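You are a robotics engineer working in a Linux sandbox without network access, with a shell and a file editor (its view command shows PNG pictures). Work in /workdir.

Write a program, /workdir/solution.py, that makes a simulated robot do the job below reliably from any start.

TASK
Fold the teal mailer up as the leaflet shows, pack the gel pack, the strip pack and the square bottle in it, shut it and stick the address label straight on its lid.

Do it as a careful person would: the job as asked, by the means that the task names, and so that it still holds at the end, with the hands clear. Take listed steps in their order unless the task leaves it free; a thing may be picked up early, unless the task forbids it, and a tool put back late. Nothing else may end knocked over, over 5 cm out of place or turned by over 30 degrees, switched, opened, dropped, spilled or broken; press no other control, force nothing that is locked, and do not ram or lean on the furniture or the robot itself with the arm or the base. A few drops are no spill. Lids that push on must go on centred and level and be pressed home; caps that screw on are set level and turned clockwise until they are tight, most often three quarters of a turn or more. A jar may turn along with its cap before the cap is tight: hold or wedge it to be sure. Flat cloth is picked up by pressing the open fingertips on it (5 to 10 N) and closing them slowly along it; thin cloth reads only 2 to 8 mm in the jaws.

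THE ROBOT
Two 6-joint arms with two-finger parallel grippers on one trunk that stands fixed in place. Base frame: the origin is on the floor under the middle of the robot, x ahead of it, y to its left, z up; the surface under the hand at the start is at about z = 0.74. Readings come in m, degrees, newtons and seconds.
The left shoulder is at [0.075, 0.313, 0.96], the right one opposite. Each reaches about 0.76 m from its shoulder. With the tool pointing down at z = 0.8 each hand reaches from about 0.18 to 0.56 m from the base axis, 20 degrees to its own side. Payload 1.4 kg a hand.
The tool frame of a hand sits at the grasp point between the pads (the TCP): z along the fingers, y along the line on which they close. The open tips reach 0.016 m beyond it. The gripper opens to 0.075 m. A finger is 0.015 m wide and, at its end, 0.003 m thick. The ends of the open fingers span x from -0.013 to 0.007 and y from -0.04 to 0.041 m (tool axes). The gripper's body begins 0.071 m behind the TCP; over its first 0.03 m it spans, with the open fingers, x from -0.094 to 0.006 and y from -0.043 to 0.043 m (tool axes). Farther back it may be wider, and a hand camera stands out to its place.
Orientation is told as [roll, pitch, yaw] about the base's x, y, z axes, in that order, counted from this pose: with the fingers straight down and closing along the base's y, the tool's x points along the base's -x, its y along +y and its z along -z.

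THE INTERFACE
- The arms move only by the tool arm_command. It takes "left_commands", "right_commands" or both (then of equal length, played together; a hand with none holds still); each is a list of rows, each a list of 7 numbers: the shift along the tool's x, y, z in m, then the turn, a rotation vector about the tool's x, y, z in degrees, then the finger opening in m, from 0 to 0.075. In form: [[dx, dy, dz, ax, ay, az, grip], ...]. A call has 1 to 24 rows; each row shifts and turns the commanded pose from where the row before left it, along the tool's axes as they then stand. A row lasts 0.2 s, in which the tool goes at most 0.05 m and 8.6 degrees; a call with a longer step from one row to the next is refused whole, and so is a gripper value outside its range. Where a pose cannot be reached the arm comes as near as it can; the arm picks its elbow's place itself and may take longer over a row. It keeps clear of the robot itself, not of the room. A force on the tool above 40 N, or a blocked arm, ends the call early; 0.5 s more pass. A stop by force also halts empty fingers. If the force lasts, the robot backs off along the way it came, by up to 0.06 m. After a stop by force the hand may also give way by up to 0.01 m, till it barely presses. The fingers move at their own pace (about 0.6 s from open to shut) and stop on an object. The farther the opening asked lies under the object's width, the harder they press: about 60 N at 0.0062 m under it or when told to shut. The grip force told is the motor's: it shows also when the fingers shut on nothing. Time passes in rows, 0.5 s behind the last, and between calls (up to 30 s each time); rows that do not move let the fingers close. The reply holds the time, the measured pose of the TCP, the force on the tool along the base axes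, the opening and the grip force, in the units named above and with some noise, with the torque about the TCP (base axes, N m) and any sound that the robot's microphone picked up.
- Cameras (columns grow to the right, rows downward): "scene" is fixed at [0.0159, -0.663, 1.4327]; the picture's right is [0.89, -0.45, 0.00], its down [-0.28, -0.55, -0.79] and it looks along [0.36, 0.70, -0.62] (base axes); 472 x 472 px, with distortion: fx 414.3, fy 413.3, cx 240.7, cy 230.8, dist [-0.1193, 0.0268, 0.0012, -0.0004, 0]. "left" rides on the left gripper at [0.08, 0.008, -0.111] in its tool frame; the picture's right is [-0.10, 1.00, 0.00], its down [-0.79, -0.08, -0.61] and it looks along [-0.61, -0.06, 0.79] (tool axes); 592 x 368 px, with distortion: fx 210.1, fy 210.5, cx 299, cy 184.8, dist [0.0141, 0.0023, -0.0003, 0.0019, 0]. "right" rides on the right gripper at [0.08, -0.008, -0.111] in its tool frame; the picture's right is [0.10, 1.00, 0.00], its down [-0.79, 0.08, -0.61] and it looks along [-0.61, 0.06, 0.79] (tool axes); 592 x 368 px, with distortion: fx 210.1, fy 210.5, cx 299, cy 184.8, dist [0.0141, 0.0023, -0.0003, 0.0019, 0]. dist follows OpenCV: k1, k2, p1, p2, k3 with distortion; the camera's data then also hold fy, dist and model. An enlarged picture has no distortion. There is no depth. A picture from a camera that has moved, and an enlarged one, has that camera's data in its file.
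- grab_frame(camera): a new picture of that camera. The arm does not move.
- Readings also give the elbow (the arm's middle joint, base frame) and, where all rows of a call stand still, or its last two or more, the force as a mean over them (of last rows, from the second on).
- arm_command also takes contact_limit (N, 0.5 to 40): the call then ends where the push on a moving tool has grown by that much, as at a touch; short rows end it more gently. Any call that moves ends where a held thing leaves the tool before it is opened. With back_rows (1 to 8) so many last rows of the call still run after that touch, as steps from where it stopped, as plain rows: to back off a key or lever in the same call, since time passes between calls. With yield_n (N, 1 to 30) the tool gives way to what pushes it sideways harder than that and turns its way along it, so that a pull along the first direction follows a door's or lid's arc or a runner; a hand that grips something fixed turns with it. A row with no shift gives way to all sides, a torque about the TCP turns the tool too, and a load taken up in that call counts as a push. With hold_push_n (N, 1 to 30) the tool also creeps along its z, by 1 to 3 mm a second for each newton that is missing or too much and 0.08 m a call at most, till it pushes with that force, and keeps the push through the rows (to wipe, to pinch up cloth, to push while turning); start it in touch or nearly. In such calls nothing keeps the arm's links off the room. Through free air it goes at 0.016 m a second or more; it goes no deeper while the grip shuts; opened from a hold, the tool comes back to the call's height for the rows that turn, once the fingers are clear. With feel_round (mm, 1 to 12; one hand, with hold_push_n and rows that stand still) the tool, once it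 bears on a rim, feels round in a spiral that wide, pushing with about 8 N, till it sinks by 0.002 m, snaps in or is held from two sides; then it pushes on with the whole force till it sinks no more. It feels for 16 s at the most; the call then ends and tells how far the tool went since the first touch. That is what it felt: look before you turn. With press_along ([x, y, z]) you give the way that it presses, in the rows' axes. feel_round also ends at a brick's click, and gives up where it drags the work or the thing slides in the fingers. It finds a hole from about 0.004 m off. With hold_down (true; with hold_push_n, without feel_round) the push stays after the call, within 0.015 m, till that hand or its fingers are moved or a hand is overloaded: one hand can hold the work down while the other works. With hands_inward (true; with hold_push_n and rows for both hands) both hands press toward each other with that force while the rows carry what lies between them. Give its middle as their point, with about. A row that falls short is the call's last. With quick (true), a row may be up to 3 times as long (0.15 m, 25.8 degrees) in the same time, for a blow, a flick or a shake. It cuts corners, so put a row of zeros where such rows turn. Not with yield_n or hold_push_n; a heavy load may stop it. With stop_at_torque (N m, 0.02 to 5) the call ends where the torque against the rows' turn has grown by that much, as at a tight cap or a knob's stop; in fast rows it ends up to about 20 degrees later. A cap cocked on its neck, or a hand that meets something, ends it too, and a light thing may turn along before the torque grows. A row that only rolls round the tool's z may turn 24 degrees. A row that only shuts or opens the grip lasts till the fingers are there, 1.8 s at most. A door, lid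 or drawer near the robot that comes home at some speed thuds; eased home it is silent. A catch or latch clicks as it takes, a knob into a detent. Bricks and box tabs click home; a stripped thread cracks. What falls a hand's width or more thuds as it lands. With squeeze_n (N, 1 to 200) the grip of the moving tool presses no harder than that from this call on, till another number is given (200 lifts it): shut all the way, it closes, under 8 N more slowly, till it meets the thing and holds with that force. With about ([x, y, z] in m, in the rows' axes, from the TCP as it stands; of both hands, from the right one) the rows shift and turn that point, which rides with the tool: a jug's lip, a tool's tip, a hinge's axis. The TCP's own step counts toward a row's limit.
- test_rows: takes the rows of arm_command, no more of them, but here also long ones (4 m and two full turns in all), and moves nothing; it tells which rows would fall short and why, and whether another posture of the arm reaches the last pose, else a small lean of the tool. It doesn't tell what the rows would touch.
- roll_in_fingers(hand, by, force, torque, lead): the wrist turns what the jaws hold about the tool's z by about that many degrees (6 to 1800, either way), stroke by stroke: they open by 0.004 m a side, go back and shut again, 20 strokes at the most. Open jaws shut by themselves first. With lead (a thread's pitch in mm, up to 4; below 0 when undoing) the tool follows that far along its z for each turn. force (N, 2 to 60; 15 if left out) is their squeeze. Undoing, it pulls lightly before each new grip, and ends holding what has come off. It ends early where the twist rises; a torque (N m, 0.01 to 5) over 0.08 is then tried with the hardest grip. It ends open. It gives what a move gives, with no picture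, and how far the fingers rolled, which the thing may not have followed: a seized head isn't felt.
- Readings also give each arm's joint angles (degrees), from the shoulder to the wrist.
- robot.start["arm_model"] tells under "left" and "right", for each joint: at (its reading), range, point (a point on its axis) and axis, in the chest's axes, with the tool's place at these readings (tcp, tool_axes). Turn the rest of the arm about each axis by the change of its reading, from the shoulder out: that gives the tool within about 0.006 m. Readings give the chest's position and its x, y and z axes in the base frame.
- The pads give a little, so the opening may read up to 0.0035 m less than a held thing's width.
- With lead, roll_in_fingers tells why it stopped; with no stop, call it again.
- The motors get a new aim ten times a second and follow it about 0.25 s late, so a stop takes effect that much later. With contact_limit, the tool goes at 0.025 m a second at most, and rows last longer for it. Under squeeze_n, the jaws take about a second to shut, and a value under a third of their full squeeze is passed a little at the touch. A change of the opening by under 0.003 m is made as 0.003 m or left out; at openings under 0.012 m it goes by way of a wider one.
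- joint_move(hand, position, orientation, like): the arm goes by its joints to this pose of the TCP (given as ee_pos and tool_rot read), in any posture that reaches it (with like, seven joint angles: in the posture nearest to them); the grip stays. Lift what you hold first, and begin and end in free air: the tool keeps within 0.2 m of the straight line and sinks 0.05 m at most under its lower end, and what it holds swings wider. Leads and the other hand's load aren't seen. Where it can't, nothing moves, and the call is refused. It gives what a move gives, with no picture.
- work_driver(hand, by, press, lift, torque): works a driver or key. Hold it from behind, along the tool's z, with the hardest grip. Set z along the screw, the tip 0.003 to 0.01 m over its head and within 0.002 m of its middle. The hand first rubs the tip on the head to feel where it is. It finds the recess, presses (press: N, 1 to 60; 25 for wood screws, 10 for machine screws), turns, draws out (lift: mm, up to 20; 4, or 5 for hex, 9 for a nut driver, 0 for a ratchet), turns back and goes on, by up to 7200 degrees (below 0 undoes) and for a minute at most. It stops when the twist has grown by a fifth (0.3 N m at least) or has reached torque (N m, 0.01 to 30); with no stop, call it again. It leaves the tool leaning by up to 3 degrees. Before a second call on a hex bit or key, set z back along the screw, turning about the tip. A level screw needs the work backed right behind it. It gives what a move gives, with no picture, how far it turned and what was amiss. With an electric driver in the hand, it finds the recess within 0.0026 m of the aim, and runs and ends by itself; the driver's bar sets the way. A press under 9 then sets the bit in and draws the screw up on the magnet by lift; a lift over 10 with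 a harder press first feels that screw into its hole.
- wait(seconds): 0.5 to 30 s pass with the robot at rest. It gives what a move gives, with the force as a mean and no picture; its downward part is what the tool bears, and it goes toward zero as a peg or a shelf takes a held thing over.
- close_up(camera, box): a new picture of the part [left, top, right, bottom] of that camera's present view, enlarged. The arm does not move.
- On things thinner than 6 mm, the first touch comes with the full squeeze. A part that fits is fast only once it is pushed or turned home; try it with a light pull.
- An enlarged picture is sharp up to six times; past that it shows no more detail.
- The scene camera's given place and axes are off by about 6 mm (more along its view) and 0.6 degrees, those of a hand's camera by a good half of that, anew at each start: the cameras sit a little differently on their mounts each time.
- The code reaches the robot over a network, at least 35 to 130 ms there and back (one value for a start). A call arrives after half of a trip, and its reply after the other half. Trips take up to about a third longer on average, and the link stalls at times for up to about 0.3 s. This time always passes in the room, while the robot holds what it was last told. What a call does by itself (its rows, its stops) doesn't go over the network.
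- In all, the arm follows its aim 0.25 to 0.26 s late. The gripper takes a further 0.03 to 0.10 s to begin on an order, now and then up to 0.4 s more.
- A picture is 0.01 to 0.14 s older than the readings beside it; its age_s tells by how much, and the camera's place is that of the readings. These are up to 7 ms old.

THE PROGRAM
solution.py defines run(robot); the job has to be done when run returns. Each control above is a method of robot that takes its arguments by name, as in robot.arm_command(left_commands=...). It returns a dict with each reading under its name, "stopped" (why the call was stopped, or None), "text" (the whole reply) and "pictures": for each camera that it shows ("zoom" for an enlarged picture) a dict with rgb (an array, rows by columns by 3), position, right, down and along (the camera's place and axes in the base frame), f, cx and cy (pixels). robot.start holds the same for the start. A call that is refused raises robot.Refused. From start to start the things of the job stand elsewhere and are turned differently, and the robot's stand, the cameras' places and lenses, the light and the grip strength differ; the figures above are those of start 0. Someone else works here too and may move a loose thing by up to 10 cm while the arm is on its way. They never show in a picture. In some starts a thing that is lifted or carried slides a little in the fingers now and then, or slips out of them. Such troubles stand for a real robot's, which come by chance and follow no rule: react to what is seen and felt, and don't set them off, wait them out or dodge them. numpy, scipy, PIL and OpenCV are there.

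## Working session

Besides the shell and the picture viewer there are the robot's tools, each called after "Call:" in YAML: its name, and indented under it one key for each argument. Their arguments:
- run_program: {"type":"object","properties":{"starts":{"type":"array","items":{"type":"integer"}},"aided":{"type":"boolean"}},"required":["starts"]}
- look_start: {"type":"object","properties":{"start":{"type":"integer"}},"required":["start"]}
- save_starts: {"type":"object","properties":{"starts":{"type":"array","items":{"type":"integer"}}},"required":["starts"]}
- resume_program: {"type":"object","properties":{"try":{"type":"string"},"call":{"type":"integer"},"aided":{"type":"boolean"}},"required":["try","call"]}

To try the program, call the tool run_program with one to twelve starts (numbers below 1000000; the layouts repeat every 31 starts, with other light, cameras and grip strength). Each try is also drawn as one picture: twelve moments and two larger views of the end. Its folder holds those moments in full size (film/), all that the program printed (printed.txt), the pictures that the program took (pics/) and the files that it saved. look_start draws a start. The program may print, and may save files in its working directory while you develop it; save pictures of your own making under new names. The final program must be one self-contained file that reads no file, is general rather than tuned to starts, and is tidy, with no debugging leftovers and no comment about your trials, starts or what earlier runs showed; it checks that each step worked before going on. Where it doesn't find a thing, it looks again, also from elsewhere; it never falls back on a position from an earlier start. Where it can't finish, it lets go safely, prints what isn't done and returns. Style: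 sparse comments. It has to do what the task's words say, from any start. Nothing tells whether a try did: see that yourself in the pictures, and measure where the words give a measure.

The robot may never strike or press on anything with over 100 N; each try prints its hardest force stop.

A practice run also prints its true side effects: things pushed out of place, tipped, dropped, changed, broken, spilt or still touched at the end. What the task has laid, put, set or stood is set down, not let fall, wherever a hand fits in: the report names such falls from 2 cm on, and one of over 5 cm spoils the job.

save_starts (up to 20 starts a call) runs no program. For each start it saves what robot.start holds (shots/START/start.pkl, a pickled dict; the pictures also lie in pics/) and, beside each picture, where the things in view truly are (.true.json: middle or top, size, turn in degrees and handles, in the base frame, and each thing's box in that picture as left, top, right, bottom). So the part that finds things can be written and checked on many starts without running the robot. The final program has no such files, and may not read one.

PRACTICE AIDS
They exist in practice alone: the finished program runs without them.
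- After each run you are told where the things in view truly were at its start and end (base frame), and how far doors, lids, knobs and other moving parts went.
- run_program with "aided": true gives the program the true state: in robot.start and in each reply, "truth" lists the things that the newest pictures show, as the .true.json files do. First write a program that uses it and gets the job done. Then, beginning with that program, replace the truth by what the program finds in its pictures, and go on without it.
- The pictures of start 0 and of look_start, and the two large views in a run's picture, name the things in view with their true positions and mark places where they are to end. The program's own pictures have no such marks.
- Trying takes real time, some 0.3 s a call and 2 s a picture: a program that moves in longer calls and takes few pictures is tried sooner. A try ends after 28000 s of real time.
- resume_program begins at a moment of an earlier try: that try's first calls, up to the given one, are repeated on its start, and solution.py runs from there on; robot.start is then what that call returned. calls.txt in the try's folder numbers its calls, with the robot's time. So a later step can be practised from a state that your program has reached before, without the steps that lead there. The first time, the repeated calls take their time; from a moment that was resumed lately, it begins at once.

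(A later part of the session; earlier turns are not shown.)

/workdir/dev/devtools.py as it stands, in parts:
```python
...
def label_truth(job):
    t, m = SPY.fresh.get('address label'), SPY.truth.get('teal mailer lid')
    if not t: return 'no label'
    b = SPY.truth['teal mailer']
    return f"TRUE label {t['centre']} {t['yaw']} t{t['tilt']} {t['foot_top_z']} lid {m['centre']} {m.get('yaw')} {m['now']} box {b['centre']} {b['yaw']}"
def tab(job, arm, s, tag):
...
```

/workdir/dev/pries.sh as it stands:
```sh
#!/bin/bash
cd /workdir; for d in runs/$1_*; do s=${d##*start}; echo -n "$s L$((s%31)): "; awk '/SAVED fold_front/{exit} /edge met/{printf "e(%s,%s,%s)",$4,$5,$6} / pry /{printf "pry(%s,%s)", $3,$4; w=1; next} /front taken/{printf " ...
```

Call:
run_program:
  starts: [1017,1018,1021,153,1023,1038]
  aided: true

```text
start 1017: the program ran to its end; ended at 967 s after 605 calls; force stops 0; side effects: none; picture: runs/144_start1017/film.png
truly, at the start (base frame, m): teal mailer middle [0.461, -0.19, 0.741], turned -86.0 degrees; gel pack middle [0.649, 0.195, 0.748], turned 21.0 degrees; teal mailer inside top [0.465, -0.189, 0.743], turned -86.0 degrees; strip pack middle [0.532, 0.152, 0.748], turned -115.0 degrees; square bottle middle [0.396, 0.109, 0.755], turned -140.0 degrees; address label middle [0.613, -0.503, 0.815], turned -80.0 degrees; teal mailer front wall middle [0.379, -0.196, 0.741], turned to 0.0 degrees (shut 90.0, open 0.0); teal mailer left front ear middle [0.371, -0.077, 0.741], turned to -0.0 degrees (shut 90.0, open 0.0); teal mailer right front ear middle [0.389, -0.314, 0.741], turned to -0.0 degrees (shut 90.0, open 0.0); teal mailer left outer wall middle [0.452, -0.063, 0.741], turned to -0.0 degrees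 (shut 90.0, open 0.0); teal mailer right outer wall middle [0.471, -0.317, 0.741], turned to -0.0 degrees (shut 90.0, open 0.0); teal mailer left wall top middle [0.449, -0.03, 0.741], turned to 0.0 degrees (shut 90.0, open 0.0); teal mailer back wall middle [0.544, -0.184, 0.741], turned to -0.0 degrees (shut 90.0, open 0.0); teal mailer right wall top middle [0.473, -0.349, 0.741], turned to 0.0 degrees (shut 90.0, open 0.0); teal mailer left inner wall middle [0.447, 0.001, 0.741], turned to 0.0 degrees (shut 90.0, open 0.0); teal mailer left back ear middle [0.534, -0.065, 0.741], turned to 0.0 degrees (shut 90.0, open 0.0)
truly, at the end (base frame, m): address label middle [0.294, -0.272, 0.921], turned -140.0 degrees; teal mailer right wall top middle [0.378, -0.102, 0.8], turned to 85.8 degrees (shut 90.0, open 0.0); teal mailer left wall top middle [0.386, 0.088, 0.799], turned to 93.6 degrees (shut 90.0, open 0.0); teal mailer left front ear middle [0.356, 0.089, 0.769], turned to 89.5 degrees (shut 90.0, open 0.0); teal mailer right outer wall middle [0.377, -0.106, 0.771], turned to 89.5 degrees (shut 90.0, open 0.0); teal mailer left outer wall middle [0.386, 0.091, 0.771], turned to 89.5 degrees (shut 90.0, open 0.0); teal mailer left inner wall middle [0.386, 0.084, 0.771], turned to 85.7 degrees (shut 90.0, open 0.0); teal mailer left lid wing middle [0.386, 0.075, 0.777], turned to 103.3 degrees (shut 90.0, open 0.0); teal mailer lid middle [0.382, -0.007, 0.797], turned to 91.2 degrees (shut 90.0, open 0.0); teal mailer front wall middle [0.328, -0.005, 0.77], turned to 89.2 degrees (shut 90.0, open 0.0); teal mailer back wall middle [0.435, -0.01, 0.771], turned to 91.2 degrees (shut 90.0, open 0.0); manifold lid middle [0.393, 0.624, 0.765], turned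 -90.0 degrees
truly, parts that move: teal mailer front wall turns from 90 (shut) to 0 (open) degrees: 0 at the start, 0 to 154.3 on the way, 89.2 at the end; teal mailer left front ear turns from 90 (shut) to 0 (open) degrees: -0 at the start, -51.7 to 149.9 on the way, 89.5 at the end; teal mailer right front ear turns from 90 (shut) to 0 (open) degrees: -0 at the start, -51.7 to 137.8 on the way, 89.5 at the end; teal mailer left outer wall turns from 90 (shut) to 0 (open) degrees: -0 at the start, -0 to 90.5 on the way, 89.5 at the end; teal mailer right outer wall turns from 90 (shut) to 0 (open) degrees: -0 at the start, -0 to 90.5 on the way, 89.5 at the end; teal mailer left wall top turns from 90 (shut) to 0 (open) degrees: 0 at the start, 0 to 99.5 on the way, 93.6 at the end; teal mailer back wall turns from 90 (shut) to 0 (open) degrees: -0 at the start, -1.5 to 133.1 on the way, 91.2 at the end; teal mailer right wall top turns from 90 (shut) to 0 (open) degrees: 0 at the start, 0 to 97.9 on the way, 85.8 at the end
Stopped: the mailer does not look shut. Not done: stick the label straight.

start 1018: the program ran to its end; ended at 1064 s after 665 calls; force stops 1, the hardest at 40 N; side effects: none; picture: runs/144_start1018/film.png
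truly, at the start (base frame, m): teal mailer middle [0.443, -0.138, 0.741], turned -111.0 degrees; gel pack middle [0.52, 0.215, 0.748], turned -84.0 degrees; teal mailer inside top [0.447, -0.139, 0.743], turned -111.0 degrees; strip pack middle [0.389, 0.116, 0.748], turned 103.0 degrees; square bottle middle [0.392, 0.224, 0.755], turned 127.0 degrees; address label middle [0.438, -0.522, 0.815], turned -100.0 degrees; teal mailer right front ear middle [0.324, -0.219, 0.741], turned to -0.0 degrees (shut 90.0, open 0.0); teal mailer front wall middle [0.366, -0.108, 0.741], turned to 0.0 degrees (shut 90.0, open 0.0); teal mailer right outer wall middle [0.397, -0.257, 0.741], turned to -0.0 degrees (shut 90.0, open 0.0); teal mailer right wall top middle [0.386, -0.287, 0.741], turned to 0.0 degrees (shut 90.0, open 0.0); teal mailer right inner wall middle [0.374, -0.317, 0.741], turned to 0.0 degrees (shut 90.0, open 0.0); teal mailer left front ear middle [0.409, 0.002, 0.741], turned to -0.0 degrees (shut 90.0, open 0.0); teal mailer right back ear middle [0.477, -0.278, 0.741], turned to 0.0 degrees (shut 90.0, open 0.0); teal mailer back wall middle [0.521, -0.168, 0.741], turned to -0.0 degrees (shut 90.0, open 0.0); teal mailer left inner wall middle [0.512, 0.041, 0.741], turned to 0.0 degrees (shut 90.0, open 0.0); teal mailer left wall top middle [0.5, 0.011, 0.741], turned to 0.0 degrees (shut 90.0, open 0.0)
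truly, at the end (base frame, m): teal mailer middle [0.417, -0.007, 0.741], turned -77.0 degrees; address label middle [0.418, -0.029, 0.799], turned -78.0 degrees; teal mailer left wall top middle [0.395, 0.086, 0.8], turned to 90.1 degrees (shut 90.0, open 0.0); teal mailer left front ear middle [0.366, 0.079, 0.769], turned to 89.5 degrees (shut 90.0, open 0.0); teal mailer left outer wall middle [0.395, 0.089, 0.771], turned to 89.5 degrees (shut 90.0, open 0.0); teal mailer right wall top middle [0.438, -0.1, 0.799], turned to 91.9 degrees (shut 90.0, open 0.0); teal mailer right front ear middle [0.408, -0.106, 0.769], turned to 89.5 degrees (shut 90.0, open 0.0); teal mailer left inner wall middle [0.396, 0.082, 0.771], turned to 89.2 degrees (shut 90.0, open 0.0); teal mailer left lid wing middle [0.399, 0.073, 0.777], turned to 103.2 degrees (shut 90.0, open 0.0); teal mailer right outer wall middle [0.439, -0.103, 0.771], turned to 89.5 degrees (shut 90.0, open 0.0); teal mailer right inner wall middle [0.437, -0.096, 0.771], turned to 87.4 degrees (shut 90.0, open 0.0); teal mailer front wall middle [0.364, -0.019, 0.77], turned to 89.3 degrees (shut 90.0, open 0.0); teal mailer tuck flap middle [0.367, -0.018, 0.769], turned to 88.1 degrees (shut 90.0, open 0.0); label feeder middle [0.474, -0.529, 0.777], turned -100.0 degrees; teal mailer lid middle [0.417, -0.007, 0.797], turned to 91.4 degrees (shut 90.0, open 0.0); teal mailer back wall middle [0.469, 0.005, 0.771], turned to 91.1 degrees (shut 90.0, open 0.0)
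truly, parts that move: teal mailer right front ear turns from 90 (shut) to 0 (open) degrees: -0 at the start, -55.4 to 141.5 on the way, 89.5 at the end; teal mailer front wall turns from 90 (shut) to 0 (open) degrees: 0 at the start, 0 to 155.5 on the way, 89.3 at the end; teal mailer right outer wall turns from 90 (shut) to 0 (open) degrees: -0 at the start, -0 to 90.5 on the way, 89.5 at the end; teal mailer right wall top turns from 90 (shut) to 0 (open) degrees: 0 at the start, -0.1 to 99.4 on the way, 91.9 at the end; teal mailer right inner wall turns from 90 (shut) to 0 (open) degrees: 0 at the start, -0.1 to 99.6 on the way, 87.4 at the end; teal mailer left front ear turns from 90 (shut) to 0 (open) degrees: -0 at the start, -55.4 to 157.4 on the way, 89.5 at the end; teal mailer right back ear turns from 90 (shut) to 0 (open) degrees: 0 at the start, -0.9 to 146.9 on the way, 89.5 at the end; teal mailer back wall turns from 90 (shut) to 0 (open) degrees: -0 at the start, -1.4 to 134.9 on the way, 91.1 at the end
The mailer is folded, packed, shut and labelled.

start 1021: the program ran to its end; ended at 1160 s after 707 calls; force stops 0; side effects: none; picture: runs/144_start1021/film.png
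truly, at the start (base frame, m): teal mailer middle [0.464, -0.009, 0.741], turned -81.0 degrees; gel pack middle [0.536, 0.409, 0.748], turned 38.0 degrees; teal mailer inside top [0.468, -0.008, 0.743], turned -81.0 degrees; strip pack middle [0.643, 0.301, 0.748], turned -40.0 degrees; square bottle middle [0.437, 0.296, 0.755], turned 99.0 degrees; address label middle [0.565, -0.284, 0.815], turned -126.0 degrees; teal mailer right inner wall middle [0.496, -0.198, 0.741], turned to 0.0 degrees (shut 90.0, open 0.0); teal mailer right front ear middle [0.403, -0.14, 0.741], turned to -0.0 degrees (shut 90.0, open 0.0); label feeder middle [0.595, -0.306, 0.777], turned -126.0 degrees; teal mailer right wall top middle [0.491, -0.167, 0.741], turned to 0.0 degrees (shut 90.0, open 0.0); teal mailer right outer wall middle [0.485, -0.135, 0.741], turned to -0.0 degrees (shut 90.0, open 0.0); manifold lid middle [0.443, 0.774, 0.765], turned -90.0 degrees
truly, at the end (base frame, m): teal mailer middle [0.389, -0.014, 0.741], turned -93.0 degrees; address label middle [0.387, -0.034, 0.799], turned -92.0 degrees; teal mailer right wall top middle [0.385, -0.109, 0.8], turned to 86.9 degrees (shut 90.0, open 0.0); teal mailer left wall top middle [0.394, 0.082, 0.8], turned to 81.5 degrees (shut 90.0, open 0.0); teal mailer right front ear middle [0.354, -0.107, 0.769], turned to 89.5 degrees (shut 90.0, open 0.0); teal mailer left front ear middle [0.363, 0.083, 0.769], turned to 89.5 degrees (shut 90.0, open 0.0); teal mailer right outer wall middle [0.385, -0.112, 0.771], turned to 89.5 degrees (shut 90.0, open 0.0); teal mailer left outer wall middle [0.394, 0.085, 0.771], turned to 89.6 degrees (shut 90.0, open 0.0); teal mailer right inner wall middle [0.385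, -0.105, 0.771], turned to 92.3 degrees (shut 90.0, open 0.0); teal mailer left inner wall middle [0.393, 0.078, 0.772], turned to 97.7 degrees (shut 90.0, open 0.0); teal mailer right lid wing middle [0.386, -0.096, 0.777], turned to 103.2 degrees (shut 90.0, open 0.0); teal mailer left lid wing middle [0.394, 0.068, 0.777], turned to 103.3 degrees (shut 90.0, open 0.0); teal mailer lid middle [0.39, -0.014, 0.797], turned to 91.3 degrees (shut 90.0, open 0.0); teal mailer front wall middle [0.335, -0.011, 0.77], turned to 89.2 degrees (shut 90.0, open 0.0); teal mailer tuck flap middle [0.338, -0.011, 0.769], turned to 88.2 degrees (shut 90.0, open 0.0); label feeder middle [0.595, -0.306, 0.777], turned -126.0 degrees
truly, parts that move: teal mailer right inner wall turns from 90 (shut) to 0 (open) degrees: 0 at the start, 0 to 106.9 on the way, 92.3 at the end; teal mailer right front ear turns from 90 (shut) to 0 (open) degrees: -0 at the start, -49.9 to 140.6 on the way, 89.5 at the end; teal mailer right wall top turns from 90 (shut) to 0 (open) degrees: 0 at the start, 0 to 99 on the way, 86.9 at the end; teal mailer right outer wall turns from 90 (shut) to 0 (open) degrees: -0 at the start, -0.2 to 90.4 on the way, 89.5 at the end; teal mailer left inner wall turns from 90 (shut) to 0 (open) degrees: 0 at the start, 0 to 108.1 on the way, 97.7 at the end; teal mailer left wall top turns from 90 (shut) to 0 (open) degrees: 0 at the start, 0 to 98.5 on the way, 81.5 at the end; teal mailer left front ear turns from 90 (shut) to 0 (open) degrees: -0 at the start, -49.9 to 147.9 on the way, 89.5 at the end; teal mailer left outer wall turns from 90 (shut) to 0 (open) degrees: -0 at the start, -0.1 to 90.5 on the way, 89.6 at the end
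The mailer is folded, packed, shut and labelled.

start 153: the program ran to its end; ended at 1153 s after 706 calls; force stops 0; side effects: none; picture: runs/144_start153/film.png
truly, at the start (base frame, m): teal mailer middle [0.464, -0.009, 0.741], turned -81.0 degrees; gel pack middle [0.536, 0.409, 0.748], turned 38.0 degrees; teal mailer inside top [0.468, -0.008, 0.743], turned -81.0 degrees; strip pack middle [0.643, 0.301, 0.748], turned -40.0 degrees; square bottle middle [0.437, 0.296, 0.755], turned 99.0 degrees; address label middle [0.565, -0.284, 0.815], turned -126.0 degrees; teal mailer right inner wall middle [0.496, -0.198, 0.741], turned to 0.0 degrees (shut 90.0, open 0.0); teal mailer right front ear middle [0.403, -0.14, 0.741], turned to -0.0 degrees (shut 90.0, open 0.0); label feeder middle [0.595, -0.306, 0.777], turned -126.0 degrees; teal mailer right wall top middle [0.491, -0.167, 0.741], turned to 0.0 degrees (shut 90.0, open 0.0); teal mailer right outer wall middle [0.485, -0.135, 0.741], turned to -0.0 degrees (shut 90.0, open 0.0); manifold lid middle [0.443, 0.774, 0.765], turned -90.0 degrees
truly, at the end (base frame, m): teal mailer middle [0.393, -0.009, 0.741], turned -91.0 degrees; address label middle [0.4, -0.033, 0.799], turned -92.0 degrees; teal mailer left wall top middle [0.395, 0.086, 0.8], turned to 86.0 degrees (shut 90.0, open 0.0); label feeder middle [0.471, -0.22, 0.777], turned -129.0 degrees; teal mailer right wall top middle [0.392, -0.104, 0.8], turned to 87.5 degrees (shut 90.0, open 0.0); teal mailer left front ear middle [0.364, 0.086, 0.769], turned to 89.5 degrees (shut 90.0, open 0.0); teal mailer right front ear middle [0.362, -0.104, 0.769], turned to 89.5 degrees (shut 90.0, open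 0.0); teal mailer left outer wall middle [0.395, 0.089, 0.771], turned to 89.5 degrees (shut 90.0, open 0.0); teal mailer left inner wall middle [0.395, 0.082, 0.771], turned to 93.3 degrees (shut 90.0, open 0.0); teal mailer right outer wall middle [0.392, -0.108, 0.771], turned to 89.5 degrees (shut 90.0, open 0.0); teal mailer left lid wing middle [0.395, 0.073, 0.777], turned to 103.2 degrees (shut 90.0, open 0.0); teal mailer right inner wall middle [0.392, -0.1, 0.771], turned to 91.8 degrees (shut 90.0, open 0.0); teal mailer right lid wing middle [0.393, -0.091, 0.777], turned to 103.2 degrees (shut 90.0, open 0.0); teal mailer lid middle [0.394, -0.009, 0.797], turned to 91.4 degrees (shut 90.0, open 0.0); teal mailer front wall middle [0.339, -0.008, 0.77], turned to 89.3 degrees (shut 90.0, open 0.0); teal mailer tuck flap middle [0.342, -0.008, 0.769], turned to 88.2 degrees (shut 90.0, open 0.0)
truly, parts that move: teal mailer right inner wall turns from 90 (shut) to 0 (open) degrees: 0 at the start, 0 to 109.3 on the way, 91.8 at the end; teal mailer right front ear turns from 90 (shut) to 0 (open) degrees: -0 at the start, -51.5 to 142.3 on the way, 89.5 at the end; teal mailer right wall top turns from 90 (shut) to 0 (open) degrees: 0 at the start, 0 to 99.2 on the way, 87.5 at the end; teal mailer right outer wall turns from 90 (shut) to 0 (open) degrees: -0 at the start, -0 to 90.5 on the way, 89.5 at the end; teal mailer left inner wall turns from 90 (shut) to 0 (open) degrees: 0 at the start, 0 to 105.7 on the way, 93.3 at the end; teal mailer left wall top turns from 90 (shut) to 0 (open) degrees: 0 at the start, 0 to 99.3 on the way, 86 at the end; teal mailer left front ear turns from 90 (shut) to 0 (open) degrees: -0 at the start, -51.5 to 131.6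 on the way, 89.5 at the end; teal mailer left outer wall turns from 90 (shut) to 0 (open) degrees: -0 at the start, -0 to 90.5 on the way, 89.5 at the end
The mailer is folded, packed, shut and labelled.

start 1023: the program ran to its end; ended at 969 s after 634 calls; force stops 0; side effects: none; picture: runs/144_start1023/film.png
truly, at the start (base frame, m): teal mailer middle [0.364, 0.006, 0.741], turned -101.0 degrees; gel pack middle [0.546, 0.208, 0.748], turned 161.0 degrees; teal mailer inside top [0.367, 0.005, 0.743], turned -101.0 degrees; strip pack middle [0.404, 0.346, 0.748], turned -76.0 degrees; square bottle middle [0.312, 0.286, 0.755], turned 113.0 degrees; address label middle [0.407, -0.37, 0.815], turned -76.0 degrees; teal mailer right outer wall middle [0.339, -0.119, 0.741], turned to -0.0 degrees (shut 90.0, open 0.0); teal mailer left wall top middle [0.394, 0.163, 0.741], turned to 0.0 degrees (shut 90.0, open 0.0); teal mailer left inner wall middle [0.4, 0.194, 0.741], turned to 0.0 degrees (shut 90.0, open 0.0); teal mailer right front ear middle [0.261, -0.095, 0.741], turned to -0.0 degrees (shut 90.0, open 0.0); teal mailer right wall top middle [0.333, -0.151, 0.741], turned to 0.0 degrees (shut 90.0, open 0.0); teal mailer left front ear middle [0.306, 0.138, 0.741], turned to -0.0 degrees (shut 90.0, open 0.0); teal mailer left outer wall middle [0.388, 0.131, 0.741], turned to -0.0 degrees (shut 90.0, open 0.0); teal mailer right inner wall middle [0.327, -0.182, 0.741], turned to 0.0 degrees (shut 90.0, open 0.0); teal mailer right back ear middle [0.421, -0.126, 0.741], turned to 0.0 degrees (shut 90.0, open 0.0); teal mailer front wall middle [0.282, 0.022, 0.741], turned to 0.0 degrees (shut 90.0, open 0.0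)
truly, at the end (base frame, m): teal mailer middle [0.403, -0.008, 0.741], turned -78.0 degrees; address label middle [0.406, -0.029, 0.799], turned -78.0 degrees; label feeder middle [0.443, -0.361, 0.777], turned -76.0 degrees; teal mailer left wall top middle [0.383, 0.086, 0.8], turned to 89.4 degrees (shut 90.0, open 0.0); teal mailer right wall top middle [0.423, -0.101, 0.8], turned to 86.5 degrees (shut 90.0, open 0.0); teal mailer right front ear middle [0.393, -0.107, 0.769], turned to 89.5 degrees (shut 90.0, open 0.0); teal mailer left front ear middle [0.353, 0.079, 0.769], turned to 89.5 degrees (shut 90.0, open 0.0); teal mailer left outer wall middle [0.383, 0.089, 0.771], turned to 89.5 degrees (shut 90.0, open 0.0); teal mailer left inner wall middle [0.384, 0.082, 0.771], turned to 89.9 degrees (shut 90.0, open 0.0); teal mailer left lid wing middle [0.387, 0.073, 0.777], turned to 103.3 degrees (shut 90.0, open 0.0); teal mailer right outer wall middle [0.424, -0.104, 0.771], turned to 89.5 degrees (shut 90.0, open 0.0); teal mailer right inner wall middle [0.423, -0.097, 0.771], turned to 92.8 degrees (shut 90.0, open 0.0); teal mailer front wall middle [0.35, -0.019, 0.77], turned to 89.3 degrees (shut 90.0, open 0.0); teal mailer tuck flap middle [0.353, -0.018, 0.769], turned to 88.1 degrees (shut 90.0, open 0.0); teal mailer lid middle [0.404, -0.007, 0.797], turned to 91.4 degrees (shut 90.0, open 0.0); teal mailer back wall middle [0.456, 0.004, 0.771], turned to 91.1 degrees (shut 90.0, open 0.0)
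truly, parts that move: teal mailer right outer wall turns from 90 (shut) to 0 (open) degrees: -0 at the start, -0 to 90.5 on the way, 89.5 at the end; teal mailer left wall top turns from 90 (shut) to 0 (open) degrees: 0 at the start, -0.1 to 99.2 on the way, 89.4 at the end; teal mailer left inner wall turns from 90 (shut) to 0 (open) degrees: 0 at the start, -0.1 to 110 on the way, 89.9 at the end; teal mailer right front ear turns from 90 (shut) to 0 (open) degrees: -0 at the start, -52.3 to 140.1 on the way, 89.5 at the end; teal mailer right wall top turns from 90 (shut) to 0 (open) degrees: 0 at the start, 0 to 98.4 on the way, 86.5 at the end; teal mailer left front ear turns from 90 (shut) to 0 (open) degrees: -0 at the start, -52.3 to 163.3 on the way, 89.5 at the end; teal mailer left outer wall turns from 90 (shut) to 0 (open) degrees: -0 at the start, -0 to 90.5 on the way, 89.5 at the end; teal mailer right inner wall turns from 90 (shut) to 0 (open) degrees: 0 at the start, 0 to 109 on the way, 92.8 at the end
The mailer is folded, packed, shut and labelled.

start 1038: the program ran to its end; ended at 1027 s after 652 calls; force stops 0; side effects: none; picture: runs/144_start1038/film.png
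truly, at the start (base frame, m): teal mailer middle [0.474, 0.003, 0.741], turned -87.0 degrees; gel pack middle [0.664, 0.285, 0.748], turned 114.0 degrees; teal mailer inside top [0.478, 0.003, 0.743], turned -87.0 degrees; strip pack middle [0.473, 0.314, 0.748], turned -19.0 degrees; square bottle middle [0.421, 0.43, 0.755], turned -115.0 degrees; address label middle [0.517, -0.391, 0.815], turned -56.0 degrees; teal mailer left front ear middle [0.388, 0.118, 0.741], turned to -0.0 degrees (shut 90.0, open 0.0); teal mailer left inner wall middle [0.466, 0.195, 0.741], turned to 0.0 degrees (shut 90.0, open 0.0); teal mailer left wall top middle [0.467, 0.163, 0.741], turned to 0.0 degrees (shut 90.0, open 0.0); teal mailer left outer wall middle [0.469, 0.131, 0.741], turned to -0.0 degrees (shut 90.0, open 0.0); teal mailer right front ear middle [0.398, -0.119, 0.741], turned to -0.0 degrees (shut 90.0, open 0.0); teal mailer front wall middle [0.392, 0.0, 0.741], turned to 0.0 degrees (shut 90.0, open 0.0); teal mailer left back ear middle [0.551, 0.125, 0.741], turned to 0.0 degrees (shut 90.0, open 0.0); teal mailer right outer wall middle [0.48, -0.124, 0.741], turned to -0.0 degrees (shut 90.0, open 0.0); teal mailer right wall top middle [0.481, -0.156, 0.741], turned to 0.0 degrees (shut 90.0, open 0.0); teal mailer right inner wall middle [0.483, -0.188, 0.741], turned to 0.0 degrees (shut 90.0, open 0.0)
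truly, at the end (base frame, m): teal mailer middle [0.415, -0.005, 0.741], turned -80.0 degrees; address label middle [0.417, -0.025, 0.799], turned -80.0 degrees; teal mailer right wall top middle [0.432, -0.099, 0.8], turned to 81.4 degrees (shut 90.0, open 0.0); teal mailer right front ear middle [0.402, -0.104, 0.769], turned to 89.5 degrees (shut 90.0, open 0.0); teal mailer left wall top middle [0.399, 0.089, 0.8], turned to 86.6 degrees (shut 90.0, open 0.0); teal mailer right outer wall middle [0.432, -0.102, 0.771], turned to 89.6 degrees (shut 90.0, open 0.0); teal mailer left front ear middle [0.369, 0.083, 0.769], turned to 89.5 degrees (shut 90.0, open 0.0); teal mailer right inner wall middle [0.431, -0.095, 0.772], turned to 97.8 degrees (shut 90.0, open 0.0); teal mailer left outer wall middle [0.398, 0.092, 0.771], turned to 89.5 degrees (shut 90.0, open 0.0); teal mailer left inner wall middle [0.4, 0.085, 0.771], turned to 92.7 degrees (shut 90.0, open 0.0); teal mailer left lid wing middle [0.402, 0.076, 0.777], turned to 103.3 degrees (shut 90.0, open 0.0); label feeder middle [0.548, -0.37, 0.777], turned -55.0 degrees; teal mailer front wall middle [0.362, -0.015, 0.77], turned to 89.3 degrees (shut 90.0, open 0.0); teal mailer tuck flap middle [0.365, -0.014, 0.769], turned to 88.1 degrees (shut 90.0, open 0.0); teal mailer lid middle [0.416, -0.005, 0.797], turned to 91.4 degrees (shut 90.0, open 0.0); teal mailer back wall middle [0.468, 0.004, 0.771], turned to 91.1 degrees (shut 90.0, open 0.0)
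truly, parts that move: teal mailer left front ear turns from 90 (shut) to 0 (open) degrees: -0 at the start, -52.5 to 137.8 on the way, 89.5 at the end; teal mailer left inner wall turns from 90 (shut) to 0 (open) degrees: 0 at the start, 0 to 108.5 on the way, 92.7 at the end; teal mailer left wall top turns from 90 (shut) to 0 (open) degrees: 0 at the start, 0 to 98.7 on the way, 86.6 at the end; teal mailer left outer wall turns from 90 (shut) to 0 (open) degrees: -0 at the start, -0.1 to 90.5 on the way, 89.5 at the end; teal mailer right front ear turns from 90 (shut) to 0 (open) degrees: -0 at the start, -52.5 to 140.6 on the way, 89.5 at the end; teal mailer front wall turns from 90 (shut) to 0 (open) degrees: 0 at the start, 0 to 154.6 on the way, 89.3 at the end; teal mailer left back ear turns from 90 (shut) to 0 (open) degrees: 0 at the start, -0.3 to 143.2 on the way, 89.5 at the end; teal mailer right outer wall turns from 90 (shut) to 0 (open) degrees: -0 at the start, -0 to 90.5 on the way, 89.6 at the end
The mailer is folded, packed, shut and labelled.
```

```bash
cd /workdir; python3 dev/final.py; dev/pries.sh 144; for s in 1017 1018 1021 153 1023 1038; do echo == $s; grep -E ' (hover|miss|done|label) ' runs/144_start$s/log.txt | grep -v "find\|SAVED" | sed -E 's/ +/ /g; s/\[ /[/g; s/TRUE label//; s/t[0-9]+ \[0.[0-9]+, 0.[0-9]+\] lid \[[^]]*\] [-0-9.A-Za-z]+ [0-9.]+//' | cut -c1-230; done
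```

```text
2683 lines; longest 130 ; over 130: 0
1017 L25: e(0,0,7.67)pry(28.0,69.4)14 | e(0,0,4.79)pry(28.0,64.8)24 | take(59.07,2.2)43 | take(65,2.4)84 | 
1018 L26: e(0,0,8.83)pry(20,0.0)7 | e(0,0,7.49)pry(20,53.8)10 | e(0,0,2.6)pry(28.0,55.4)16 | e(0,0,5.67)pry(28.0,53.0)21 | take(55.61,2.3)43 | take(65,2.3)85 | 
1021 L29: e(0,0,7.7)pry(8,38.2)0 | e(0,0,7.06)pry(8,19.4)0 | e(0,0,6.35)pry(14,27.6)0 | e(0,0,5.69)pry(21.08,71.2)10 | e(0,0,7.36)pry(20.63,70.0)17 | e(0,0,7.11)pry(20.0,68.0)22 | take(55.83,2.6)41 | take(65,2.4)44 | take(65,2.0)83 | 
1023 L0: e(0,0,8.75)pry(14,32.5)0 | e(0,0,0.02)pry(28.0,69.6)13 | e(0,0,-1.99)pry(28.0,62.6)22 | take(56.37,2.6)40 | take(65,2.0)84 | 
1038 L15: e(0,0,7.58)pry(28.0,66.8)15 | e(0,0,8.09)pry(28.0,62.9)24 | take(58.1,2.6)41 | take(65,2.1)84 | 
153 L29: e(0,0,6.09)pry(8,49.8)0 | e(0,0,6.38)pry(14,33.8)0 | e(0,0,5.73)pry(8,35.7)0 | e(0,0,5.96)pry(21.83,70.5)11 | e(0,0,6.92)pry(20.74,70.1)17 | e(0,0,6.5)pry(20.21,67.8)21 | take(55.47,2.7)40 | take(65,2.7)43 | take(65,2.5)85 | 
== 1017
[575] label 0 0.4 [-1.2 -2.6 2.2 1. -6.6 -1. 9.7 -1.1]
[575] label -15 0.29 [-1.5 -7.5 -1.3 6.2 -1.3 6.7 -1.4 4.5]
[575] label 15 0.21 [2.5 -6.8 -0.8 3.5 -5.1 -4.2 -1.6 -2.4]
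[575] label -30 0.19 [-2.6 -10.8 -1.1 3.5 2.4 6.2 1.2 2.6]
[575] label 30 0.19 [6.2 -7.6 0.7 8.9 -1.2 0.6 -0.2 0.8]
[581] label 0 0.56 [0.8 -2.5 2.8 -17.6 2.3 -2.5 24.7 0.3]
[581] hover [47.5 -41.7 86.1 47.9 18.6 16.3 -45.6 14.8 10.8 -44.6 -37.2 88.8] [-0. 3.4 4.2] [32.2 -28.5 -2.6]  [0.367, -0.023, 0.852] -86.0  box [0.382, -0.007, 0.741] -93.0
[586] label 0 0.6 [-1.8 -2.6 4. -18.1 3.5 -0.5 24.9 1.2]
[586] hover [54.4 -8.4 79.8 43.1 50.4 9.5 -49.7 38.3 12.5 -37.3 -13.2 89.7] [0. -1.8 -1.1] [35.2 -28.4 -3.9]  [0.396, -0.029, 0.848] -82.0  box [0.382, -0.007, 0.741] -93.0
== 1018
[618] label 0 0.98 [-0.4 1.8 1.8 -9.3 -1. 4.1 16. 3. ]
[618] hover [44.6 -40.3 80.6 36.9 29.4 20.6 -55.2 21.5 22.4 -47.3 -46.9 84.1] [-0. -1.1 -1.2] [33.4 -32.8 -2.2]  [0.409, -0.024, 0.852] -71.0  box [0.415, -0.007, 0.741] -77.0
[623] label 0 0.91 [-2.4 1.4 2.4 -9.1 -0.8 4.2 16.9 3.2]
[623] hover [48.7 -22.2 69.7 43.5 47.2 9.1 -48.8 41.2 9. -43.4 -27. 71.3] [0. 0. 0.] [35.5 -32.2 -2.1]  [0.429, -0.025, 0.841] -72.0  box [0.415, -0.007, 0.741] -77.0
[628] label 0 0.94 [-1.9 1.4 2.7 -10. -1.5 4.4 14.5 3. ]
[628] hover [51.7 -20.1 71.5 46.8 48.5 10. -45.4 42.9 10.4 -40.4 -24.9 72.8] [0. -0.2 0. ] [35.4 -32.3 -2. ]  [0.432, -0.028, 0.841] -72.0  box [0.415, -0.007, 0.741] -77.0
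[630]  [0.433, -0.028, 0.832] -72.0  box [0.415, -0.007, 0.741] -77.0
[632]  [0.418, -0.029, 0.806] -78.0  box [0.416, -0.007, 0.741] -77.0
[636] label 0 0.93 [1.6 -3.1 -0.6 2. -0.1 -0.3 -0.2 0.3]
[636] miss [2. -3. 1.9] -0.3  [0.418, -0.029, 0.806] -78.0  box [0.417, -0.007, 0.741] -77.0
[642]  [0.418, -0.029, 0.801] -78.0  box [0.417, -0.007, 0.741] -77.0
[651]  [0.418, -0.029, 0.799] -78.0  box [0.417, -0.007, 0.741] -77.0
[657]  [0.418, -0.029, 0.799] -78.0  box [0.417, -0.007, 0.741] -77.0
[664] label 0 1.0 [1.3 -3.9 -0.6 1.4 0. -0.8 -0.3 -0.1]
[664] miss [2.2 -3.5 1.4] -0.75  [0.418, -0.029, 0.799] -78.0  box [0.417, -0.007, 0.741] -77.0
[665] done [1.6 -3.5] -0.75  [0.418, -0.029, 0.799] -78.0  box [0.417, -0.007, 0.741] -77.0
== 1021
[661] label 0 0.79 [6. 1.1 0.9 -0.8 2.9 -0.5 12.6 1. ]
[661] hover [51.6 -47.5 77. 51.7 31.7 29.9 -40.6 34.3 33.4 -40.1 -42.9 84.2] [-0. -2.2 4.7] [27.2 -32. -1.1]  [0.382, -0.04, 0.855] -94.0  box [0.389, -0.014, 0.741] -93.0
[666] label 0 0.87 [6. 1.5 -0.9 2.6 -0.7 0.6 14.7 2.2]
[666] hover [53.8 -31.6 54.2 48.3 48.9 9.7 -43.6 40.1 4. -38. -39.2 51.2] [0. 3.6 -2.5] [27.2 -32.4 0.7]  [0.392, -0.04, 0.831] -87.0  box [0.389, -0.014, 0.741] -93.0
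[671] label 0 0.84 [6.1 2.5 -0.7 1.8 -0.8 -0. 13.6 1.7]
[671] hover [51.5 -31.6 53.8 47.8 48.7 8.8 -44.6 44.7 8.4 -40.6 -34.1 56.4] [-0. 0.3 0.5] [26.7 -33.5 0.8]  [0.395, -0.038, 0.834] -89.0  box [0.389, -0.014, 0.741] -93.0
[673]  [0.395, -0.039, 0.825] -89.0  box [0.389, -0.014, 0.741] -93.0
[675]  [0.388, -0.034, 0.806] -92.0  box [0.389, -0.014, 0.741] -93.0
[679] label 0 0.98 [-0.1 -0.1 -1. 2.9 -0.3 0.9 -0.1 0.1]
[679] miss [-1.3 -0.7 2.7] 0.9  [0.388, -0.034, 0.806] -92.0  box [0.389, -0.014, 0.741] -93.0
[685]  [0.387, -0.034, 0.8] -93.0  box [0.389, -0.014, 0.741] -93.0
[694]  [0.388, -0.034, 0.799] -92.0  box [0.389, -0.014, 0.741] -93.0
[699]  [0.387, -0.034, 0.799] -92.0  box [0.389, -0.014, 0.741] -93.0
[706] label 0 1.0 [-0.5 -1.4 -0.4 1.6 -0.2 -0. -0.4 -0.2]
[706] miss [-0.5 -1.4 2. ] -0.01  [0.387, -0.034, 0.799] -92.0  box [0.389, -0.014, 0.741] -93.0
[707] done [-0.5 -1.4] -0.01  [0.387, -0.034, 0.799] -92.0  box [0.389, -0.014, 0.741] -93.0
== 153
[639] label 0 0.3 [9.9 -1.5 1.8 -6.8 5.8 -6.9 7.1 -7.8]
[639] label -15 0.73 [18. 13.8 8. -7.6 1.1 -10.9 17.8 3.7]
[639] hover [61.6 -42.7 84.7 99.6 18.5 26.9 16.1 52.7 6.9 -21.7 -7.7 65.8] [-0. 12.4 26. ] [15.1 -44.8 -8.1]  [0.398, -0.076, 0.841] -107.0  box [0.392, -0.015, 0.741] -90.0
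[644] label 0 0.68 [23. 10.1 3.3 -5.9 0.6 -18. 14. 2. ]
[644] hover [56.5 -23.1 65.7 39.4 47.7 9.2 -51.2 30.5 14.2 -34. -38.6 73.2] [0. -3.1 -7.3] [10.2 -41. -3.5]  [0.401, -0.039, 0.836] -80.0  box [0.392, -0.015, 0.741] -90.0
[649] label 0 0.43 [11.8 -3. 4.9 -5.4 3. -11.2 6.1 -0.9]
[649] label -15 0.78 [18.5 14. 6.8 -7.3 0.1 -10. 16.9 2.2]
[649] hover [45.6 -23.1 70. 51.2 46.4 9.7 -41.1 48.6 2.4 -46.4 -18.5 66. ] [-0. 4.5 5.3] [14.3 -45. -6.7]  [0.407, -0.039, 0.835] -88.0  box [0.392, -0.015, 0.741] -90.0
[654] label 0 0.78 [23.2 7.8 3.7 -3.6 1.5 -17.8 16.5 3.4]
[654] hover [56.9 -25.1 66.7 39.9 46.5 11. -51. 32.3 19.2 -33.9 -38.5 76.2] [0. -5.1 -5.4] [9.9 -38.8 -3.7]  [0.403, -0.039, 0.837] -82.0  box [0.392, -0.015, 0.741] -90.0
[659] label 0 0.45 [13.3 -3.1 4.1 -3.7 2.9 -13.7 6.8 -1.7]
[659] label -15 0.81 [19.6 14.3 6.7 -7. 0.2 -8.9 15.1 1.9]
[659] hover [46.6 -20.7 68.5 51.4 49.4 8.8 -40.8 50.8 2.1 -45.5 -17. 64.8] [-0. 4.1 4.6] [13.2 -45.3 -6.6]  [0.41, -0.04, 0.834] -88.0  box [0.392, -0.015, 0.741] -90.0
[664] label 0 0.74 [22.6 9.8 4.2 -5.5 1.6 -18.4 16. 2.5]
[664] hover [54.1 -23.5 69.2 39.6 47.1 11.7 -51.8 33.8 17.3 -37. -35.1 77.3] [0. -3.5 -4.6] [10.5 -40.8 -4.2]  [0.403, -0.037, 0.838] -82.0  box [0.392, -0.015, 0.741] -90.0
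[666]  [0.411, -0.041, 0.825] -89.0  box [0.392, -0.015, 0.741] -90.0
[668]  [0.403, -0.037, 0.804] -92.0  box [0.396, -0.013, 0.741] -91.0
[672] label 0 0.92 [2.6 6.5 -0.9 1.9 -0.3 -1.1 0. 0.2]
[672] miss [4.2 7.1 1.6] -1.09  [0.403, -0.037, 0.804] -92.0  box [0.396, -0.013, 0.741] -91.0
[677] label 0 0.92 [2.3 5.3 -0.5 1.6 -0.4 -1.7 0. 0. ]
[677] miss [4.8 6.2 1.5] -1.72  [0.397, -0.035, 0.804] -92.0  box [0.39, -0.011, 0.741] -90.0
[684]  [0.4, -0.033, 0.799] -92.0  box [0.394, -0.009, 0.741] -91.0
[693]  [0.4, -0.033, 0.799] -92.0  box [0.394, -0.009, 0.741] -91.0
[698]  [0.4, -0.033, 0.799] -92.0  box [0.394, -0.009, 0.741] -91.0
[705] label 0 1.0 [2.1 5.6 -0.3 1. 0. -1.7 -0.1 -0.3]
[705] miss [4.5 6.4 1.3] -1.69  [0.4, -0.033, 0.799] -92.0  box [0.393, -0.009, 0.741] -91.0
[706] done [3.2 6.5] -1.69  [0.4, -0.033, 0.799] -92.0  box [0.393, -0.009, 0.741] -91.0
== 1023
[593] label 0 0.94 [-1.2 3.1 3.4 -8.2 -0.6 5.6 15.9 3. ]
[593] hover [46.3 -39.4 80.9 36.3 31.2 22.3 -55.6 21.5 25.3 -45.4 -47.9 85.6] [-0. -1.9 -2.5] [34.3 -34.1 -3.8]  [0.397, -0.024, 0.854] -71.0  box [0.403, -0.007, 0.741] -78.0
[598] label 0 0.95 [-2.7 2. 4.2 -8.4 0.1 5.2 17.8 3.1]
[598] hover [51.2 -22.3 70.4 46.7 48. 10.7 -45.7 42.7 10.1 -41. -26. 71.9] [0. 0.4 0.6] [35.8 -32.9 -4. ]  [0.418, -0.027, 0.842] -73.0  box [0.403, -0.007, 0.741] -78.0
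[600]  [0.42, -0.027, 0.831] -72.0  box [0.403, -0.007, 0.741] -78.0
[602]  [0.406, -0.028, 0.806] -78.0  box [0.403, -0.007, 0.741] -78.0
[606] label 0 0.93 [1.3 -0.7 -0.9 2.7 -0.2 0.5 -0.2 0. ]
[606] miss [0.6 -1. 2.7] 0.53  [0.407, -0.028, 0.806] -78.0  box [0.403, -0.007, 0.741] -78.0
[612]  [0.406, -0.028, 0.8] -78.0  box [0.403, -0.007, 0.741] -78.0
[621]  [0.407, -0.029, 0.799] -78.0  box [0.404, -0.007, 0.741] -78.0
[626]  [0.406, -0.029, 0.799] -78.0  box [0.403, -0.007, 0.741] -78.0
[633] label 0 1.0 [1. -1.8 -0.3 1.7 -0.2 -0.1 -0.5 0.1]
[633] miss [1.1 -1.8 2.1] -0.05  [0.406, -0.029, 0.799] -78.0  box [0.403, -0.008, 0.741] -78.0
[634] done [1. -1.8] -0.05  [0.406, -0.029, 0.799] -78.0  box [0.403, -0.008, 0.741] -78.0
== 1038
[596] label 0 0.82 [4.7 -0.3 2.6 -6.9 0.4 3.9 20.5 2.7]
[596] hover [52.7 -42. 80.7 45. 29.8 23.2 -47.5 21.1 23. -39.4 -47.9 84.6] [-0. 0.1 -1.2] [28.4 -30.6 -2.9]  [0.409, -0.029, 0.854] -73.0  box [0.415, -0.006, 0.741] -80.0
[601] label 0 0.92 [2.3 -1.6 4.1 -10.2 -2. 4.7 12.7 2.5]
[601] hover [52.3 -20.4 69.6 45.4 49.3 9.7 -46.7 43.1 12.6 -39.6 -25.8 73.6] [-0. -1.7 -0.6] [30.7 -29.3 -3.9]  [0.431, -0.026, 0.841] -75.0  box [0.415, -0.006, 0.741] -80.0
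[606] label 0 0.91 [4.3 -0.3 4.5 -9.8 -1.6 4.2 14.2 2.9]
[606] hover [52.8 -17.6 69.4 48.6 52.1 9.2 -43.6 47.2 9.1 -39.4 -21.7 70.4] [0. 0.1 0.4] [28.4 -30.7 -4.1]  [0.434, -0.027, 0.84] -75.0  box [0.415, -0.006, 0.741] -80.0
[611] label 0 0.93 [4.7 -0.1 4. -9.6 -1.7 4.2 14.3 2.7]
[611] hover [53. -20.3 69.7 48.8 49.6 9.7 -43.3 43.9 8.6 -39.1 -25.1 69.9] [-0. 0.7 -0.1] [28.3 -30.9 -4.1]  [0.431, -0.028, 0.841] -75.0  box [0.415, -0.006, 0.741] -80.0
[616] label 0 0.94 [5. 0.2 3.9 -9. -1.4 4.3 15.8 2.9]
[616] hover [52.8 -20.8 69.1 48.3 49.4 9.4 -43.9 43.9 8.8 -39.3 -25. 70.3] [0. 0.4 0.2] [27.9 -31.2 -4. ]  [0.43, -0.027, 0.841] -75.0  box [0.415, -0.006, 0.741] -80.0
[618]  [0.43, -0.026, 0.829] -76.0  box [0.415, -0.006, 0.741] -80.0
[620]  [0.417, -0.025, 0.806] -80.0  box [0.415, -0.005, 0.742] -80.0
[624] label 0 0.96 [-0.2 -0.5 -1.1 2.7 -0.1 0.6 -0.1 0.3]
[624] miss [-1. -0.9 2.5] 0.61  [0.418, -0.025, 0.806] -80.0  box [0.415, -0.005, 0.741] -80.0
[630]  [0.417, -0.025, 0.8] -80.0  box [0.415, -0.005, 0.741] -80.0
[639]  [0.418, -0.025, 0.799] -80.0  box [0.416, -0.005, 0.741] -80.0
[644]  [0.417, -0.025, 0.799] -80.0  box [0.415, -0.005, 0.741] -80.0
[651] label 0 1.0 [-0.6 -1.3 -0.5 1.4 -0.1 -0.1 -0.4 0.1]
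[651] miss [-0.4 -1.3 1.5] -0.11  [0.417, -0.025, 0.799] -80.0  box [0.415, -0.005, 0.741] -80.0
[652] done [-0.5 -1.3] -0.11  [0.417, -0.025, 0.799] -80.0  box [0.415, -0.005, 0.741] -80.0
```

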